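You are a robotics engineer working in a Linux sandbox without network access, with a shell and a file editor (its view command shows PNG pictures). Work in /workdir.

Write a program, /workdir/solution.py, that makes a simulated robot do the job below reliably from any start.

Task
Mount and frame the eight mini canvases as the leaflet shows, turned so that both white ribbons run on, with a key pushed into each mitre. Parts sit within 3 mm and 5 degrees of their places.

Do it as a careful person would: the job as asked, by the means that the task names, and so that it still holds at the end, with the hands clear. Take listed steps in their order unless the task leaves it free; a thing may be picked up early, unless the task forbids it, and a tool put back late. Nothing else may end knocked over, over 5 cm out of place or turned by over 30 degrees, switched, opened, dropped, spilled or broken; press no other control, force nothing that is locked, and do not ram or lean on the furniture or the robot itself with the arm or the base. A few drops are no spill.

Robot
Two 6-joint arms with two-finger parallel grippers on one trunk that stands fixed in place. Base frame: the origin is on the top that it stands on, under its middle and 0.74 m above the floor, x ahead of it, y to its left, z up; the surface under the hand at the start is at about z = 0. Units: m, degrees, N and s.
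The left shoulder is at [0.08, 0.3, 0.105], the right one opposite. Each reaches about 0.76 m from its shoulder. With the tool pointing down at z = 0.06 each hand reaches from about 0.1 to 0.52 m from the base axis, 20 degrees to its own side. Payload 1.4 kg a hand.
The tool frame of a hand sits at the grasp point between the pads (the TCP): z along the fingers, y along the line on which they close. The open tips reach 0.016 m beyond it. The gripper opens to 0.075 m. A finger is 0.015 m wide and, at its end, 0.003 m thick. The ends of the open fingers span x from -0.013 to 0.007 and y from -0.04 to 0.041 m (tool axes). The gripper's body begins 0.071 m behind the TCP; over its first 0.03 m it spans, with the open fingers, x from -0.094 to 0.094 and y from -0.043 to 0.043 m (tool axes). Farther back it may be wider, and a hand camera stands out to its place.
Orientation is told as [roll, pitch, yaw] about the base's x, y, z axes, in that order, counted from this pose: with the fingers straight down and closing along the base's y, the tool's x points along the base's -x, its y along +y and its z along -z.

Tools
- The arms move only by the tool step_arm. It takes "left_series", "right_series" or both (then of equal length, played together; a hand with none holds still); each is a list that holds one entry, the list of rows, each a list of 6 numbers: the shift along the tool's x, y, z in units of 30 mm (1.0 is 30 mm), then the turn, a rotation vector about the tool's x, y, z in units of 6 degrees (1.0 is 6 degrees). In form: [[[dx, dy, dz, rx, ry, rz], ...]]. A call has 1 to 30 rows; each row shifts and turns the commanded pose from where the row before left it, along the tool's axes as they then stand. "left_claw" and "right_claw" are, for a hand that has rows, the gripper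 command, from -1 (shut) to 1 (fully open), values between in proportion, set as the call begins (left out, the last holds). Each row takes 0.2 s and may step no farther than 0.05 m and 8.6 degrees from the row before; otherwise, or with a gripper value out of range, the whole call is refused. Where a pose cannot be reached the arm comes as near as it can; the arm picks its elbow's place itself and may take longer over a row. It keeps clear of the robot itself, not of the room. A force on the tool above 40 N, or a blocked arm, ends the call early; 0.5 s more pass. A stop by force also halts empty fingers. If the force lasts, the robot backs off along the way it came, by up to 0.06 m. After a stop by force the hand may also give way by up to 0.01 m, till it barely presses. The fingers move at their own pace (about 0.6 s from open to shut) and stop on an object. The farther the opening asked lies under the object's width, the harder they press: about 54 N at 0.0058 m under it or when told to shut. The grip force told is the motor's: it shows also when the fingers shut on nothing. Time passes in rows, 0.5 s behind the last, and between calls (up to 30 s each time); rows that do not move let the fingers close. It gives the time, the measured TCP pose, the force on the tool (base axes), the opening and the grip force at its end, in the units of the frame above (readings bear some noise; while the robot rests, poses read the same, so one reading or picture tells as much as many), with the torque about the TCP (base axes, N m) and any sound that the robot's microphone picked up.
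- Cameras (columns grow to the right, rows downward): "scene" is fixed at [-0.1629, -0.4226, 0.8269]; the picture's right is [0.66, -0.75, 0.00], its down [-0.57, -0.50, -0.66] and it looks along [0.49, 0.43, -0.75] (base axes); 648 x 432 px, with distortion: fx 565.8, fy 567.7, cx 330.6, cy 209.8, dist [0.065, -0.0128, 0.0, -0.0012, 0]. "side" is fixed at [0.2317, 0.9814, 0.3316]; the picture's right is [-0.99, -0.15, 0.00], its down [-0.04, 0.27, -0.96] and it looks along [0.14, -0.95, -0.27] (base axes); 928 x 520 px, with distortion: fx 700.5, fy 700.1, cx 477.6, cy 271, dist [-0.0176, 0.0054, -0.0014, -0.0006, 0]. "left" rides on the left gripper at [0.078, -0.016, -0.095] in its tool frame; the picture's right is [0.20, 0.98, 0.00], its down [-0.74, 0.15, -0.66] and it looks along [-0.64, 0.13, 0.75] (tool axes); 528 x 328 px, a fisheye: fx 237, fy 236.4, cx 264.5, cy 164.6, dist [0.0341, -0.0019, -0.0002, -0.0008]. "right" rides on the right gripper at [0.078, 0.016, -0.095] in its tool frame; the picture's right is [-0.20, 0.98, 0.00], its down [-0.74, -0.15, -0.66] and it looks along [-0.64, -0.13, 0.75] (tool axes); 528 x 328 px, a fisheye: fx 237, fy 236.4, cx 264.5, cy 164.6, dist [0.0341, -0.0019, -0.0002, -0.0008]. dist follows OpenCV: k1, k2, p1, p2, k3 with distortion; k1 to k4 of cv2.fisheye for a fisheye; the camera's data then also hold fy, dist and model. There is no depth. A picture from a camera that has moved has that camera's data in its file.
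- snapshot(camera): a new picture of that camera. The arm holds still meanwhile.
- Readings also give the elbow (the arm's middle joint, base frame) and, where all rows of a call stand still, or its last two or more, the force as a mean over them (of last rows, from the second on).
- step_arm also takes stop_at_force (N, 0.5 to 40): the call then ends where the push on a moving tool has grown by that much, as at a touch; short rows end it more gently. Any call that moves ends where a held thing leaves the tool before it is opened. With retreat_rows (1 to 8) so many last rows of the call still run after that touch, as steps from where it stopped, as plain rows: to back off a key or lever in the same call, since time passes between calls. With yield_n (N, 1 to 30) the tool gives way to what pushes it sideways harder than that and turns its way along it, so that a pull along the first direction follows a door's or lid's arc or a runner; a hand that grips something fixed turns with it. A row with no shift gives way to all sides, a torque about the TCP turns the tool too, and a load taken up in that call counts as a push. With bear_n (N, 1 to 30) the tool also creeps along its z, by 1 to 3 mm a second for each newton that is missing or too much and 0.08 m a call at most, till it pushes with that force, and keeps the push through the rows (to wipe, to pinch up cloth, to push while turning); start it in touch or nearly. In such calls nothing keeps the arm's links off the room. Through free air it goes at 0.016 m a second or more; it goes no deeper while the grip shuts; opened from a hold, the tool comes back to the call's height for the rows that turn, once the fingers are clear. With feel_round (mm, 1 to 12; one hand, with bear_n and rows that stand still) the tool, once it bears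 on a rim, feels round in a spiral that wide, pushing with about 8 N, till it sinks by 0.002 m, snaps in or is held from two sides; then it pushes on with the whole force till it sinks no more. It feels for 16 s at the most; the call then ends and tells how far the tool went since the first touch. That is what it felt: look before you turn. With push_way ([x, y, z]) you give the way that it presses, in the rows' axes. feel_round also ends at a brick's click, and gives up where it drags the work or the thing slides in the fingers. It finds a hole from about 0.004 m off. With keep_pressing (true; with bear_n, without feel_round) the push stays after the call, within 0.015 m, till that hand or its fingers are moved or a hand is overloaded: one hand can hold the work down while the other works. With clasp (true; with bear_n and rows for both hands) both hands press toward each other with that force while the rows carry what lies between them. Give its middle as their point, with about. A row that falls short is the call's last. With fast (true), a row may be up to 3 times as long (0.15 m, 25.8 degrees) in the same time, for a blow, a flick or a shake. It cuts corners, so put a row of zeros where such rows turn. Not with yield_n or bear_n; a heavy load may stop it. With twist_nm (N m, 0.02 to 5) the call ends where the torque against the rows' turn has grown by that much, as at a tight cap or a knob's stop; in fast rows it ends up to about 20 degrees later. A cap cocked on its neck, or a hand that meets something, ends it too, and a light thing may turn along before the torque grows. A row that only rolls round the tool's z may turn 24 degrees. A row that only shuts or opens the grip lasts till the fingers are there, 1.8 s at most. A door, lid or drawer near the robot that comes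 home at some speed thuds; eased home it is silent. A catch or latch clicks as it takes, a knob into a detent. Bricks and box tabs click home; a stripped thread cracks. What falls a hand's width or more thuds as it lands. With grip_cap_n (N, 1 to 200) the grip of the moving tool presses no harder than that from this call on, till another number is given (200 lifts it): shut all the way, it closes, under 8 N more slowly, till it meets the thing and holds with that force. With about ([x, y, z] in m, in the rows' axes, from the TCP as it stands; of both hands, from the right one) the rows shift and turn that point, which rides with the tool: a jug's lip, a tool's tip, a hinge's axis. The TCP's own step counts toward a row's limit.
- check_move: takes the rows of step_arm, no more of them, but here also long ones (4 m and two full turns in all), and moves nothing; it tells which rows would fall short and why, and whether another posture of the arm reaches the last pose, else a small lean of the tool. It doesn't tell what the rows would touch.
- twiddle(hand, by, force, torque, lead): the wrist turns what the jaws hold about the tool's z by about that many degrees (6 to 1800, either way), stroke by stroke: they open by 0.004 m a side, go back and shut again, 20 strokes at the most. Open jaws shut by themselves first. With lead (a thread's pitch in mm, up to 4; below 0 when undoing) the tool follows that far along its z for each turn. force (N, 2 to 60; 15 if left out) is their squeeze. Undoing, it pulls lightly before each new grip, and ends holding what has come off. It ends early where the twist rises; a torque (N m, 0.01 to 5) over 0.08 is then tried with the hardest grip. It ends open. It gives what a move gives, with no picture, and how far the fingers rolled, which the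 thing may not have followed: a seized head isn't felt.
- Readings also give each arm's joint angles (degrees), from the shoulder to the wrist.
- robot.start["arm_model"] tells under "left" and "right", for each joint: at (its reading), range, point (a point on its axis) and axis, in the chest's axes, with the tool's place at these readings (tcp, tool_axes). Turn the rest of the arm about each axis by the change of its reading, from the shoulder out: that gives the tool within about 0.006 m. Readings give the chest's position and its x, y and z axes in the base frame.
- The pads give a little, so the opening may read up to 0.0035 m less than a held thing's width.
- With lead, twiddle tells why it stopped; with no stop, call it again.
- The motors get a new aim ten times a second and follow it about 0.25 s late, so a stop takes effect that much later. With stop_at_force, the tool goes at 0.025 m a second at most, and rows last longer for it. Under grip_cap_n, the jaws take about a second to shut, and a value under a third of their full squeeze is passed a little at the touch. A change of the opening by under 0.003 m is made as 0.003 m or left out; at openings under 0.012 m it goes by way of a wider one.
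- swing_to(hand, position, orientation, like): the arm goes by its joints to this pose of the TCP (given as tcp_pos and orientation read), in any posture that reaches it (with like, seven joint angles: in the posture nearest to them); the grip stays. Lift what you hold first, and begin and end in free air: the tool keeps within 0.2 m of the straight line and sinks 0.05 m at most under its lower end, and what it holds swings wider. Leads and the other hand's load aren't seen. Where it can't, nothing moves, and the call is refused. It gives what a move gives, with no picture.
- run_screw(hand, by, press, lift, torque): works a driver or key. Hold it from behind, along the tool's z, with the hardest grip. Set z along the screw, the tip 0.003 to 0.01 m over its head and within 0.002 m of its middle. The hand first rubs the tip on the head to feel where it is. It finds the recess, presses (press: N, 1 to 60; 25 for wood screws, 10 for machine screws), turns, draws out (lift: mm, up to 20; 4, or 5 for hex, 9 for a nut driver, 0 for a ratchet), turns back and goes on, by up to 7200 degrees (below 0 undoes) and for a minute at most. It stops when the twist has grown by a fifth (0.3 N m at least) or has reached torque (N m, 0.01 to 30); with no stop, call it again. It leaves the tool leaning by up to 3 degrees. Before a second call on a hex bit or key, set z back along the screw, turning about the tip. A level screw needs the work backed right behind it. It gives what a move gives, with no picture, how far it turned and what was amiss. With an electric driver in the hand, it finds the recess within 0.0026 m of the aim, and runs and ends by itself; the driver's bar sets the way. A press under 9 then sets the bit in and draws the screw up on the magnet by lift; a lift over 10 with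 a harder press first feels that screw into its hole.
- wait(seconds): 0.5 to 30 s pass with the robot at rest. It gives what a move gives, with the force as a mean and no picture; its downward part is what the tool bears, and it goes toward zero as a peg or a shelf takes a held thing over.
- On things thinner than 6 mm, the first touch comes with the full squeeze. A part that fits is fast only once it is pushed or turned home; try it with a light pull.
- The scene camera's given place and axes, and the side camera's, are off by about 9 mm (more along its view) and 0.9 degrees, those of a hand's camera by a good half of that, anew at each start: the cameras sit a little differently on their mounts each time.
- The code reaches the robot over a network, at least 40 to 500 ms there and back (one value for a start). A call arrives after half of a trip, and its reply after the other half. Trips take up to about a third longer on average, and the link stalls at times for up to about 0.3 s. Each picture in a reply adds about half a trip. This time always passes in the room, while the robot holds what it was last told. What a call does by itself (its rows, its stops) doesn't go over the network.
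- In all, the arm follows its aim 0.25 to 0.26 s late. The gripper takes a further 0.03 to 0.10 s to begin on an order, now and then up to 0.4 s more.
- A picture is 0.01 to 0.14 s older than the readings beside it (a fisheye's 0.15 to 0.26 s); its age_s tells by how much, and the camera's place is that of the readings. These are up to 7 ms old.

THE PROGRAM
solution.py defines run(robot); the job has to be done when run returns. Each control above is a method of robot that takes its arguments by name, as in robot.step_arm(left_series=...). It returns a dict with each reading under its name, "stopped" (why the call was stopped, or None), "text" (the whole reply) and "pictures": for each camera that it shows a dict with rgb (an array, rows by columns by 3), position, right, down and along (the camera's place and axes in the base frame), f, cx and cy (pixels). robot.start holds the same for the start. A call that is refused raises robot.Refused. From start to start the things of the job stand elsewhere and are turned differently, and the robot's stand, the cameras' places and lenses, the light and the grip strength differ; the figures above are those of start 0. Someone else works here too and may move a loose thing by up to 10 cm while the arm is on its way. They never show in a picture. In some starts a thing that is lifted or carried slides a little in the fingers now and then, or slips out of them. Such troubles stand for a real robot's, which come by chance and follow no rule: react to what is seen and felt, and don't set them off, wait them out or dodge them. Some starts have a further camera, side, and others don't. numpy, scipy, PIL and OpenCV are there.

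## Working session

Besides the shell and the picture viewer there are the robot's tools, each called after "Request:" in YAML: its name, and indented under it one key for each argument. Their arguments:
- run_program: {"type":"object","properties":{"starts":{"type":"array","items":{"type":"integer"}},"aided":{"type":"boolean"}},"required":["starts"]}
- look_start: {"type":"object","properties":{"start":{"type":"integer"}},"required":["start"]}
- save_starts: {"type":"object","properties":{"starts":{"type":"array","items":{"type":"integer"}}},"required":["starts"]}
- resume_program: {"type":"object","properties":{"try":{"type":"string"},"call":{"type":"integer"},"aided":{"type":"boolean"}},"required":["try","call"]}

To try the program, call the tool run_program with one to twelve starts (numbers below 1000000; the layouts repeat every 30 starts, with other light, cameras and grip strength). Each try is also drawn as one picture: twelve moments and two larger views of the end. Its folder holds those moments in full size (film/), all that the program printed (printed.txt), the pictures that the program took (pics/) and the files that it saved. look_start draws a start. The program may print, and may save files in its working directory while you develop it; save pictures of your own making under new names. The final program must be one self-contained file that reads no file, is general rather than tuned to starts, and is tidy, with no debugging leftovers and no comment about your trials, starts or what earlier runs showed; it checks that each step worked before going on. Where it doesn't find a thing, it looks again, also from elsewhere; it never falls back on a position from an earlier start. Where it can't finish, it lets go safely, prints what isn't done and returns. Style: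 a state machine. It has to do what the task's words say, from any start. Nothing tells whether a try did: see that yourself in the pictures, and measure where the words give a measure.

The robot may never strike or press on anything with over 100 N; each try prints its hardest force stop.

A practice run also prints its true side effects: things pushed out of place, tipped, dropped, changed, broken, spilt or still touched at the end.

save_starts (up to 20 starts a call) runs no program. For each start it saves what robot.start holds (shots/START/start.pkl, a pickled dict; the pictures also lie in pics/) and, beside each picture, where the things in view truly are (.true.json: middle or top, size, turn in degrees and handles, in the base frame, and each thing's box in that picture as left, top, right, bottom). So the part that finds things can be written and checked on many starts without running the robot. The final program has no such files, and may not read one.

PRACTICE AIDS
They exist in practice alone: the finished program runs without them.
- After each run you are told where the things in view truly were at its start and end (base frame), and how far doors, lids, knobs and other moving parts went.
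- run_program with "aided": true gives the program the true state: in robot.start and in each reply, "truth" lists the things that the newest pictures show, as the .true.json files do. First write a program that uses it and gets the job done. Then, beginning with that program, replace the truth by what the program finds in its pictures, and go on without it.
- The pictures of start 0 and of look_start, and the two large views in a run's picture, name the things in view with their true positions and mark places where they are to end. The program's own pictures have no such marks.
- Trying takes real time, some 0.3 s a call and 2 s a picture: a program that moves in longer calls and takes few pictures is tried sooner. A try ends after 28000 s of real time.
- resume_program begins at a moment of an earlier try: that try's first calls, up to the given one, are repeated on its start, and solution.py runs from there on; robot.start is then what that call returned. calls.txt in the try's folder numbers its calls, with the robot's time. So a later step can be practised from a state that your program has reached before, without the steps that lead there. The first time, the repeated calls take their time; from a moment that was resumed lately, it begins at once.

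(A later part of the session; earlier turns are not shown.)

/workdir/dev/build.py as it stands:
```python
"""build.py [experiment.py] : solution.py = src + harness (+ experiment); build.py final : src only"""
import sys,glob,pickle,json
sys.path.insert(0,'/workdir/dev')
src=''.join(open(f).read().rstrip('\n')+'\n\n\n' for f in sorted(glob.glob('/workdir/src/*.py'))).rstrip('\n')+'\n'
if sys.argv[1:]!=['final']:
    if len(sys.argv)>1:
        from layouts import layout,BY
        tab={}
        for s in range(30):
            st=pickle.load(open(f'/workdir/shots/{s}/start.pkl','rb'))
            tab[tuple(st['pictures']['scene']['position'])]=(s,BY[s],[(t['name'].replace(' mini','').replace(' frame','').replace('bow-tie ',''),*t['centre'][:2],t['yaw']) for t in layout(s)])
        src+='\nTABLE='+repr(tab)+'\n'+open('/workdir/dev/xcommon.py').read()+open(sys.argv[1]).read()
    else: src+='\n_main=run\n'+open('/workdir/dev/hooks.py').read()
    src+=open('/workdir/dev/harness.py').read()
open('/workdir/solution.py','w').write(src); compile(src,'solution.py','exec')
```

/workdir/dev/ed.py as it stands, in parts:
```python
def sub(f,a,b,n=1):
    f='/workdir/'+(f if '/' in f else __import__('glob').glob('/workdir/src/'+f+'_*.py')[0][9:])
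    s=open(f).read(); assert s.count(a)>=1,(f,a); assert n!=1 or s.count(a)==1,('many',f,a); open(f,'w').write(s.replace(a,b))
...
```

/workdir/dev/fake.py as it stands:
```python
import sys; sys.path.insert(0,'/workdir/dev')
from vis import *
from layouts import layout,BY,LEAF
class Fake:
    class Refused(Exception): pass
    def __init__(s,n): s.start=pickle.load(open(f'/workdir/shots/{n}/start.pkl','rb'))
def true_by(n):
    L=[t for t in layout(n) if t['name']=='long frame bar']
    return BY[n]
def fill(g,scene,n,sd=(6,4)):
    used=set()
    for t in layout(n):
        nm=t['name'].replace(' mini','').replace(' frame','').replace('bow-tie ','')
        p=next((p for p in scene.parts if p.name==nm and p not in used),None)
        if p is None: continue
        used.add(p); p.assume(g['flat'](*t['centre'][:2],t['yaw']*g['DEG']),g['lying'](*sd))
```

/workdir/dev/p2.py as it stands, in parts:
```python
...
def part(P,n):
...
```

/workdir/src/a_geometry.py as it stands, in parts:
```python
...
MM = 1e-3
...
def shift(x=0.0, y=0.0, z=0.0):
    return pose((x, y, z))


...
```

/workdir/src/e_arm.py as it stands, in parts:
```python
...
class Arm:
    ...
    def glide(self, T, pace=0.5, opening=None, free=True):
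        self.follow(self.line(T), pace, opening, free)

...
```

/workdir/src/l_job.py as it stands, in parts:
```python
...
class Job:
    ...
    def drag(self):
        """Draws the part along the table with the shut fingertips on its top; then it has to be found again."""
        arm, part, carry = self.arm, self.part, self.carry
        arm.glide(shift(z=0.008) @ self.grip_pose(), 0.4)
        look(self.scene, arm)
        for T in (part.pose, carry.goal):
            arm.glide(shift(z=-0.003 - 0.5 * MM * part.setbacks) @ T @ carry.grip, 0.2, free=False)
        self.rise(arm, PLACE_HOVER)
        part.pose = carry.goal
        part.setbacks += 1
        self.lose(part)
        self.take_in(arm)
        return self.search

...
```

```bash
cd /workdir && cat src/f_belief.py src/g_scene.py dev/hooks.py dev/harness.py
```

```text
# --------------------------------------------------------------------------------------
# What is known of the arms, the cameras and the things, in one Kalman filter
# --------------------------------------------------------------------------------------

class Belief:
    """The joint covariance of all members. A member has a `block` and can `correct` itself."""

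    def __init__(self):
        self.covariance = np.zeros((0, 0))
        self.members = []

    def add(self, member, covariance):
        member.block = slice(len(self.covariance), len(self.covariance) + len(covariance))
        self.covariance = block_diag(self.covariance, covariance)
        self.members.append(member)

    def fade(self, block, kept, covariance):
        """Keeps that share of what is known of a block; the rest goes back to a prior."""
        self.covariance[block] *= kept
        self.covariance[:, block] *= kept
        self.covariance[block, block] += (1 - kept ** 2) * covariance

    def loosen(self, member, covariance):
        self.covariance[member.block, member.block] += covariance

    def derive(self, member, rates):
        """The member's error becomes `rates` times the errors of all."""
        change = np.eye(len(self.covariance))
        change[member.block] = rates
        self.covariance = change @ self.covariance @ change.T

    def update(self, rates, fit, firm=True):
        """Takes in a fit of motions that are `rates` times the errors of all."""
        gain = np.linalg.solve(fit.covariance, rates @ self.covariance).T
        change = gain @ fit.motion
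        for member in self.members:
            member.correct(change[member.block])
        if firm:
            left = np.linalg.solve(fit.covariance @ fit.information + np.eye(len(rates)), fit.covariance)
            self.covariance -= gain @ (fit.covariance - left) @ gain.T
            self.covariance = (self.covariance + self.covariance.T) / 2


class Body:
    """A thing or a fixed camera. Its `pose` is in the base frame, or in the tool's while it is held."""

    def __init__(self, belief, shape=None):
        self.belief, self.shape = belief, shape
        self.pose = self.holder = None
        belief.add(self, np.zeros((6, 6)))

    def correct(self, change):
        if self.pose is not None:
            self.pose = self.pose @ from_vector(change)

    def place(self):
        return self.holder.tool() @ self.pose if self.holder else self.pose

    def assume(self, T, covariance, anchor=None):
        """Forgets what was known: the body is at T, give or take, relative to an arm or body, if one is given."""
        self.pose, self.holder = T, None
        self.belief.derive(self, motion_rates(anchor, T) if anchor else 0)
        self.belief.loosen(self, covariance)


def motion_rates(member, T):
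    """How a frame T that rides on an arm's tool or on a body moves with the errors of all."""
    rates = np.zeros((6, len(member.belief.covariance)))
    if isinstance(member, Arm):
        rates[:, member.block] = carry_over(inv(T) @ member.tool()) @ member.sensitivity()
        return rates
    rates[:, member.block] = carry_over(inv(T) @ member.place())
    return rates + motion_rates(member.holder, T) if member.holder else rates


# --------------------------------------------------------------------------------------
# The scene: the board and the parts, followed with the hand cameras
# --------------------------------------------------------------------------------------

ON_TABLE = spread((0, 0, 0.2), (0.08, 0.08, 0))
MODEL_ERROR = spread(0.07, 0.05)


def lying(shift_mm, turn_deg):
    """The covariance of a thing that lies on the table."""
    return ON_TABLE + spread((shift_mm, shift_mm, 0), (0, 0, turn_deg))


class Part(Body):
    """`seat` is its place in the board's axes, from the time that it has been put there."""

    def __init__(self, belief, kind, colour=None):
        if kind == "canvas":
            shape, self.size = canvas_shape(colour), (CANVAS_HALF, CANVAS_HALF, CANVAS_HEIGHT)
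        elif kind == "key":
            shape, self.size = key_shape(), (*KEY_HALF, KEY_HEIGHT)
        else:
            shape, self.size = bar_shape(kind), (BAR_HALF_LENGTH[kind], BAR_HALF_WIDTH, BAR_HEIGHT)
        super().__init__(belief, shape)
        self.kind, self.colour, self.seat = kind, colour, None
        self.setbacks = self.detours = self.absences = 0
        self.material = colour or kind.split()[-1]
        self.name = f"{colour} canvas" if colour else kind

    def box(self, T=None):
        x, y, height = self.size
        return (self.place() if T is None else T) @ shift(z=height / 2), (x, y, height / 2)


class Scene:
    def __init__(self, robot):
        self.robot, self.belief = robot, Belief()
        self.arms = [Arm(robot, name, self.belief) for name in ("left", "right")]
        self.board = Body(self.belief, board_shape())
        self.leaflet_places = LEAFLET_PLACES
        self.parts = [Part(self.belief, "canvas", colour) for colour in COLOURS]
        self.parts += [Part(self.belief, kind) for kind in ["short bar"] * 2 + ["long bar"] * 2 + ["key"] * 4]

    def other(self, arm):
        return self.arms[arm is self.arms[0]]

    def known(self):
        return [body for body in [self.board] + self.parts if body.pose is not None]

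    def snapshot(self, arm):
        picture = Picture(self.robot.snapshot(camera=arm.name)["pictures"][arm.name])
        picture.pose = arm.camera()
        return picture

    def find_mount(self, arm, picture):
        """Finds how the camera sits on the hand from the outline of the open fingers."""
        picture.pose = arm.nominal_mount
        lever = carry_over(arm.nominal_mount)
        fit = Fit(picture, [(hand_shape(FULL_OPENING), np.eye(4))], lever @ spread((3, 3, 6), 0.35) @ lever.T)
        if fit.shares[0] > 0.6:
            arm.mount = inv(fit.pose()) @ arm.nominal_mount
        return fit.shares[0] > 0.6

    def hiding(self, arm, but=()):
        """What may hide things from this arm's camera."""
        things = [(hand_shape(round(arm.finger_gap(), 4)), arm.tool())]
        things += [(shade_shape(), T) for T in self.shaded_slots(arm)]
        return things + [(body.shape, body.place()) for body in self.known() if body not in but]

    def shaded_slots(self, arm):
        """The floors of the slots that this arm holds a key close over."""
        if not arm.load or arm.load.kind != "key":
            return []
        return [T for T in self.board.pose @ seats("key")[::2] if np.linalg.norm((arm.load.place() - T)[:3, 3]) < 0.025]

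    def match(self, arm, picture, bodies):
        picture.pose = arm.camera()
        rates = np.vstack([motion_rates(body, body.place()) - motion_rates(arm, body.place()) for body in bodies])
        covariance = rates @ self.belief.covariance @ rates.T + block_diag(*[MODEL_ERROR] * len(bodies))
        return rates, Fit(picture, [(body.shape, body.place()) for body in bodies], covariance,
                          self.hiding(arm, bodies))

    def observe(self, arm, picture, bodies, least=0.45):
        """Corrects the belief with those of the bodies that the picture shows, and returns them."""
        bodies, settled = list(bodies), False
        while bodies:
            rates, fit = self.match(arm, picture, bodies)
            shown = [body for body, share, count in zip(bodies, fit.shares, fit.counts) if share > least and count > 7]
            if not shown:
                break
            if len(shown) < len(fit.outlines):
                bodies = shown
                continue
            settled = settled or abs(fit.motion.reshape(-1, 6) / np.repeat((2 * MM, DEG), 3)).max() < 1
            self.belief.update(rates, fit, firm=settled)
            if settled:
                return shown
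            settled = True
        return []

    def recheck(self, arm, picture, part, leeway):
        """Tells whether the part has plainly moved, by no more than the leeway; the belief then goes with it."""
        _, tight = self.match(arm, picture, [part])
        loose = Fit(picture, tight.bodies, tight.covariance + leeway, tight.others)
        doubt = tight.covariance + np.linalg.solve(loose.covariance @ loose.information + np.eye(6), loose.covariance)
        surprise = loose.motion @ np.linalg.solve(doubt, loose.motion)
        moved = surprise > 30 and loose.counts[0] > 12 and loose.shares[0] > max(0.55, tight.shares[0] - 0.02)
        if moved:
            part.correct(loose.motion)
            self.belief.loosen(part, leeway / 4)
        return moved

    def nearby(self, arm, reach=0.24):
        """The known things near a hand's camera."""
        camera = arm.camera()[:3, 3]
        near = [part for part in self.parts if part.pose is not None
                and box_distance(camera[None], [part.box()])[0] < reach]
        return [self.board] + near


def box_distance(points, boxes):
    """How far each point is from the nearest of the (pose, half sizes) boxes."""
    frames, halves = np.array([T for T, _ in boxes]), np.array([half for _, half in boxes])
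    local = points @ frames[:, :3, :3] - frames[:, None, :3, 3] @ frames[:, :3, :3]
    beyond = abs(local) - halves[:, None]
    return (np.sqrt((np.maximum(beyond, 0) ** 2).sum(-1)) + np.minimum(beyond.max(-1), 0)).min(0)


import time as _t0
def _wrap(cls,name,after):
    old=getattr(cls,name)
    def f(self,*a,**k):
        t=_t0.process_time()
        try: r=old(self,*a,**k)
        except Interrupted as e:
            LOG('!!',name,type(e).__name__,str(e)[:150]); raise
        after(self,r,_t0.process_time()-t,*a,**k); return r
    f.__name__=name; setattr(cls,name,f)
def _P(T): return 'none' if T is None else '(%.3f %.3f %.3f y%.0f t%.0f)'%(*T[:3,3],np.arctan2(T[1,0],T[0,0])/DEG,tilt_of(T)/DEG)
def _state(name):
    def after(j,r,dt):
        nx=getattr(r,'__name__',None); x=''
        if name in('choose','bring') and j.carry and j.carry.arm and nx in('approach','aim','set_down','bring'):
            c=j.carry; x='%s %s %s cost %.2f pitch %.0f %s %s sb%d'%(j.part.name,_P(j.part.place()),c.arm.name,c.cost,np.degrees(np.arccos(np.clip(-c.grip[2,2],-1,1))),'DRAG' if c.dragged else 'STAGE' if c.seat is None else 'seat',_P(c.goal),j.part.setbacks)
        if name in('approach','descend') and j.part.pose is not None: x=MMD(to_vector(inv(j.grip_pose())@j.arm.tool()))
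        if name=='grip': x=j.arm.opening
        if name in('aim','press','release') and j.part.pose is not None: x='%s m%d n%d %s'%(MMD(j.seat_error()),j.misses,_N[0],j.arm.force); _N[0]=0
        if name=='search' and nx=='search': x='missing '+','.join(p.name[:4] for p in j.scene.parts if p.pose is None)
        if name=='find_board': x=_P(j.scene.board.pose)
        if name=='inspect': x=' '.join('%s%.1f/%.1f'%(p.name[:2],np.linalg.norm(e[:3])*1e3,np.linalg.norm(e[3:])/DEG) for p in j.scene.parts if p.seat is not None for e in [to_vector(inv(j.scene.board.pose@p.seat)@p.pose)])
        if not(name=='search' and nx=='choose'): LOG(name,'->',nx,x,'(%.0fs)'%dt if dt>8 else '')
    _wrap(Job,name,after)
_N=[0]
for _n in 'wake find_board calibrate search choose approach drag descend grip lift bring set_down aim press release inspect recover'.split(): _state(_n)
_wrap(Arm,'nudge',lambda *a:_N.__setitem__(0,_N[0]+1))
_wrap(Scene,'recheck',lambda s,r,dt,arm,pic,p,l: r and LOG('   MOVED',p.name,'held' if p.holder else _P(p.pose),MMD(to_vector(p.pose)) if p.holder else ''))
_wrap(Job,'lose',lambda s,r,dt,p,fallen=False: LOG('   LOST',p.name,fallen))
_wrap(Finder,'find',lambda s,r,dt,fallen=False: r and LOG('   found',s.part.name,_P(s.part.pose),'fallen' if fallen else ''))
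import pickle as _pk, time as _tm, traceback as _tb
class _Rec:
    def __init__(s, robot):
        s.robot, s.start, s.Refused, s.n, s.t = robot, robot.start, robot.Refused, 0, 0
        s.f = open('rec.pkl', 'wb') if getattr(robot, 'replay', 0) is not True else None
        s.put(('start', {}, robot.start))
    def put(s, e):
        if s.f is None: return
        name, kw, r = e
        if isinstance(r, dict) and r.get('pictures'):
            r = dict(r, pictures={k: dict(p, rgb=cv2.imencode('.png', np.ascontiguousarray(p['rgb']))[1].tobytes()) for k, p in r['pictures'].items()})
        _pk.dump((name, kw, r), s.f); s.f.flush()
    def __getattr__(s, name):
        def call(**kw):
            s.n += 1
            try: r = getattr(s.robot, name)(**kw)
            except s.Refused as e:
                s.put((name, kw, str(e))); LOG('REFUSED', name, str(e)[:200]); raise
            s.put((name, kw, r)); s.t = r.get('time_s', s.t)
            for k in r:
                if 'leant' in k: LOG('ALARM', k)
            return r
        return call
_R = None; _out = None
def LOG(*a):
    global _out
    line = '[%d %.0fs] ' % (_R.n, _R.t) + ' '.join(str(x) for x in a)
    if getattr(_R.robot, 'replay', 0) is True: print(line); return
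    _out = _out or open('out.txt', 'w')
    _out.write(line + '\n'); _out.flush()
def MMD(v): return np.array2string(np.asarray(v) * np.repeat([1e3, 1 / DEG], 3), precision=2, suppress_small=True, floatmode='fixed', separator=' ')
def run(robot):
    global _R
    _R = _Rec(robot)
    try: _main(_R)
    except Exception:
        LOG(_tb.format_exc()); print(_tb.format_exc()[-300:])
```

```bash
cd /workdir && cat dev/ed.py dev/feas.py dev/resume.py && cat src/a_geometry.py
```

```text
def sub(f,a,b,n=1):
    f='/workdir/'+(f if '/' in f else __import__('glob').glob('/workdir/src/'+f+'_*.py')[0][9:])
    s=open(f).read(); assert s.count(a)>=1,(f,a); assert n!=1 or s.count(a)==1,('many',f,a); open(f,'w').write(s.replace(a,b))
def between(f,a,b,new):
    f='/workdir/'+(f if '/' in f else __import__('glob').glob('/workdir/src/'+f+'_*.py')[0][9:])
    s=open(f).read(); i=s.index(a); j=s.index(b,i) if b else len(s); open(f,'w').write(s[:i]+new+s[j:])
from fake import *
import time
g=load(); globals().update(g)
for s in (map(int,sys.argv[1:]) if sys.argv[1:] else range(30)):
    R=Fake(s); j=Job(R); sc=j.scene; sc.board.assume(flat(.271 if s==23 else .321,BY[s],0),lying(10,1)); sc.leaflet_places=(LEAF.get(s,0)+np.array([-3,3]))*MM; fill(g,sc,s); o=[]; t=time.time()
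    if s==1: sc.parts[2].assume(flat(.624,-.472,-136*DEG),lying(1,1))
    j.survey=sv=Survey.__new__(Survey); sv.scene=sc; sv.map=grid(np.arange(-0.05, 0.75, CELL), np.arange(-0.9, 0.9, CELL)); sv.bare=sv.map[...,1]<BY[s]+.6
    for kind in ('canvas','short bar','long bar','key'):
        todo=[p for p in sc.parts if p.kind==kind and p.pose is not None]
        o+=['?']*sum(p.kind==kind and p.pose is None for p in sc.parts)
        while todo:
            p=min(todo,key=lambda p:Planner(sc,p,j.free_seats(p)).direct().cost); c=j.plan(p)
            if not np.isfinite(c.cost) or p.detours>3: o.append('XX'+p.name[:3]); c=c._replace(seat=j.free_seats(p)[0])
            else:
                pit=np.degrees(np.arccos(np.clip(-c.grip[2,2],-1,1))); o.append('%s%s%.1f'%('DRAG' if c.dragged else '*' if c.seat is None else '',c.arm.name[0],c.cost)+('/%d'%round(pit) if pit>1 else ''))
            if c.seat is None: p.pose=c.goal; p.detours+=not c.dragged; p.setbacks+=c.dragged
            else: p.seat=c.seat; p.pose=sc.board.pose@p.seat; todo.remove(p)
        o.append('|')
    print(s,BY[s],' '.join(o),'%.0fs'%(time.time()-t),flush=True)
"""resume.py tag call state [extra.py] : solution.py that goes on from a snapshot of an earlier run (needs its snaps.pkl)"""
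from replay import *
import base64,zlib
tag,call,state=sys.argv[1],int(sys.argv[2]),sys.argv[3]
d=rundir(tag); S=pickle.load(open(d+'/snaps.pkl','rb')); st=S[call]; L=records(d); start=dec(L[0][2])
start={k:v for k,v in start.items() if k not in('text','arm_model')}
start['pictures']={k:dict(p,rgb=np.zeros_like(p['rgb'])) for k,p in start['pictures'].items() if k in('left','right')}
blob=base64.b85encode(zlib.compress(pickle.dumps((st,start)))).decode()
src=''.join(open(f).read().rstrip('\n')+'\n\n\n' for f in sorted(glob.glob('/workdir/src/*.py')))
src+='''
import base64,zlib,pickle
_ST,_START=pickle.loads(zlib.decompress(base64.b85decode(%r)))
def _main(robot):
    robot.start=_START; st=_ST; j=Job(robot); sc=j.scene
    sc.belief.covariance=st['cov'].copy(); sc.board.pose=st['board']; sc.leaflet_places=st['leaf']; arms={a.name:a for a in sc.arms}
    for a,v in zip(sc.arms,st['arms']): vars(a).update(v)
    for p,(T,seat,h) in zip(sc.parts,st['parts']):
        p.pose,p.seat,p.holder=T,seat,arms.get(h)
        if h: arms[h].load=p
    j.survey=sv=Survey(sc); sv.bare[:]=sv.map[...,1]<sc.board.pose[1,3]+.33
    j.part=None if st['part'] is None else sc.parts[st['part']]
    j.carry=Carry(0,arms[st['arm']],st['grip'],None if st['seat'] is None else sc.board.pose@st['seat'],st['seat'])
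    j.stage=[p for p in sc.parts if p.seat is None][0].kind; j.looks_left=6
    if 'prepare' in globals(): prepare(j)
    j.wake=getattr(j,%r); j.run()
'''%(blob,state)
if len(sys.argv)>4: src+=open(sys.argv[4]).read()
src+=open('/workdir/dev/hooks.py').read()+open('/workdir/dev/harness.py').read()
open('/workdir/solution.py','w').write(src); compile(src,'s','exec'); print(d,st['stack'],len(src))
import collections
import contextlib
import functools
import itertools

import cv2
import numpy as np
from scipy.linalg import block_diag
from scipy.spatial import ConvexHull
from scipy.spatial.transform import Rotation

MM = 1e-3
DEG = np.pi / 180


# --------------------------------------------------------------------------------------
# Rigid motions (4 x 4 matrices)
# --------------------------------------------------------------------------------------

def pose(position=(0, 0, 0), rotation=None):
    T = np.eye(4)
    T[:3, 3] = position
    if rotation is not None:
        T[:3, :3] = rotation
    return T


def turn(axis, angle):
    """A turn about the x (0), y (1) or z (2) axis; an array of angles gives an array of turns."""
    T = np.zeros(np.shape(angle) + (4, 4))
    i, j = (axis + 1) % 3, (axis + 2) % 3
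    T[..., axis, axis] = T[..., 3, 3] = 1
    T[..., i, i] = T[..., j, j] = np.cos(angle)
    T[..., j, i] = np.sin(angle)
    T[..., i, j] = -T[..., j, i]
    return T


def shift(x=0.0, y=0.0, z=0.0):
    return pose((x, y, z))


def flat(x, y, yaw, z=0.0):
    """A level pose."""
    return shift(x, y, z) @ turn(2, yaw)


def inv(T):
    return pose(-T[:3, :3].T @ T[:3, 3], T[:3, :3].T)


def apply(T, points):
    """Moves points by a pose, or by each of an array of poses."""
    return np.asarray(points) @ T[..., :3, :3].swapaxes(-1, -2) + (T[:, None, :3, 3] if T.ndim > 2 else T[:3, 3])


def from_vector(v):
    """A pose from a shift and a rotation vector."""
    return pose(v[:3], cv2.Rodrigues(np.array(v[3:6], float))[0])


def from_vectors(shifts, turns):
    """Poses from arrays of shifts and of rotation vectors."""
    T = np.tile(np.eye(4), (len(shifts), 1, 1))
    T[:, :3, 3], T[:, :3, :3] = shifts, Rotation.from_rotvec(turns).as_matrix()
    return T


def to_vector(T):
    return np.r_[T[:3, 3], Rotation.from_matrix(T[:3, :3]).as_rotvec()]


def yaw_of(T):
    return np.arctan2(T[1, 0] - T[0, 1], T[0, 0] + T[1, 1])


def tilt_of(T):
    return np.arccos(np.clip(T[2, 2], -1, 1))


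def wrap(angle, period=2 * np.pi):
    return (angle + period / 2) % period - period / 2


def unit(v):
    return v / (np.linalg.norm(v, axis=-1, keepdims=True) + 1e-12)


def cross_matrix(v):
    return np.array([[0, -v[2], v[1]], [v[2], 0, -v[0]], [-v[1], v[0], 0]])


def carry_over(T):
    """Takes a small motion, told in the frame T, to the frame that T is given in."""
    A = np.zeros((6, 6))
    A[:3, :3] = A[3:, 3:] = T[:3, :3]
    A[:3, 3:] = cross_matrix(T[:3, 3]) @ T[:3, :3]
    return A


def spread(shifts_mm, turns_deg):
    """The covariance of a small motion with these standard deviations."""
    return np.diag(np.r_[np.broadcast_to(shifts_mm, 3) * MM, np.broadcast_to(turns_deg, 3) * DEG] ** 2)


def orthonormal(M):
    U, _, Vt = np.linalg.svd(M)
    return U @ Vt
```

```bash
cd /workdir/dev && export OMP_NUM_THREADS=1 OPENBLAS_NUM_THREADS=1 && python - <<'E'
from ed import *
sub('g','self.setbacks = self.detours = self.absences = 0','self.setbacks = self.detours = self.drags = self.absences = 0')
sub('l','arm.glide(shift(z=-0.003 - 0.5 * MM * part.setbacks) @ T @ carry.grip, 0.2, free=False)','arm.glide(shift(z=-0.003 - min(part.drags, 3) * MM) @ T @ carry.grip, 0.2, free=False)')
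sub('l','''        part.pose = carry.goal
        part.setbacks += 1
''','''        part.pose = carry.goal
        part.drags += 1
        part.setbacks += part.drags > 3
''')
sub('dev/feas.py','p.setbacks+=c.dragged','p.drags+=c.dragged; p.setbacks+=p.drags>3')
E
(python feas.py 5 7 15 16 > /tmp/f1.txt &) ; python feas.py 18 24 27 29 13; sleep 5; cat /tmp/f1.txt
```

```text
18 -0.2252 r0.0 r0.0 r0.0 r0.0 r0.2/10 r1.5/28 *l1.4/36 r0.0 DRAGl1.7/48 *l1.9/36 r0.0 | r0.0 r0.0 | r0.0 r0.9/10 | r0.1/10 l0.3/10 r0.3/10 *r1.4/20 r0.1/10 | 10s
24 0.1748 l0.0 l0.0 l0.1/10 l0.2/10 l0.6/20 *r0.9/10 l0.0 *r0.9/10 l0.0 DRAGl2.2/46 *l1.7/43 l0.0 | l0.0 r0.2/10 | l0.0 l1.0/10 | l0.0 l0.0 l0.5/10 *r1.2/20 l0.2/10 | 12s
27 0.0248 l0.0 r0.1/10 r0.2/10 r0.4/10 l1.1/28 r1.2/28 *r1.5/32 l0.0 *l1.0/10 r0.0 | l0.0 r0.0 | l0.4/10 r1.4/28 | l0.0 r0.0 l0.2/10 DRAGr0.9/26 *r1.8/32 r0.0 | 12s
29 -0.3252 r0.0 r0.0 r0.0 r0.0 r0.1 r0.6/20 r1.3/28 DRAGr2.0/52 *r2.0/48 r0.0 | r0.0 r0.5 | r0.0 r0.2 | r0.0 r0.3/10 *r1.6/36 r0.0 *r1.8/43 r0.1 | 10s
13 -0.1252 r0.0 r0.0 r0.1 r0.1 l0.8/20 *l0.9 r0.0 *l0.9/10 r0.0 *r0.9/10 r0.1 | r0.0 l0.0 | r0.1 *r1.1/10 r0.0 | r0.0 r0.0 l0.4 *l1.9/48 r0.0 | 17s
5 -0.3252 r0.0 r0.0 r0.0 r0.2/10 r0.5/10 r1.1/28 *r1.0/20 r0.0 *r1.5/20 r0.0 | r0.0 r0.0 | r0.0 r0.3/10 | r0.0 r0.0 r0.0 DRAGr0.7/26 *r1.0/10 r0.1 | 11s
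7 -0.3252 r0.0 r0.0 r0.0 r0.0 r0.9/20 *r1.1/20 r0.0 *l1.7/36 r0.0 DRAGr0.8/30 *r1.5/36 r0.0 | r0.0 r0.3 | r0.0 r1.1/10 | r0.0 r0.6/20 *r1.0/20 r0.0 DRAGr1.4/41 *r1.7/43 r0.0 | 11s
15 -0.0252 r0.0 r0.1/10 r0.2/10 r0.7/20 l1.2/28 r1.3/20 *l0.9/10 l0.0 *l1.2/10 r0.0 | l0.0 *r0.8 r0.0 | r0.5/10 l1.4/28 | l0.0 r0.0 r0.0 DRAGl1.6/46 *l1.5/36 l0.0 | 11s
16 0.0748 l0.0 l0.0 r0.0 r0.4/10 l0.4/10 r0.9/20 *r1.0/20 l0.0 *l1.6/36 l0.0 | l0.0 r0.0 | l0.2/10 *l1.3/20 l0.0 | r0.0 r0.0 l0.3/10 DRAGl0.5/26 *l1.3/28 l0.0 | 14s
```

```bash
cd /workdir && python dev/build.py && wc -l solution.py
```

```text
2472 solution.py
```

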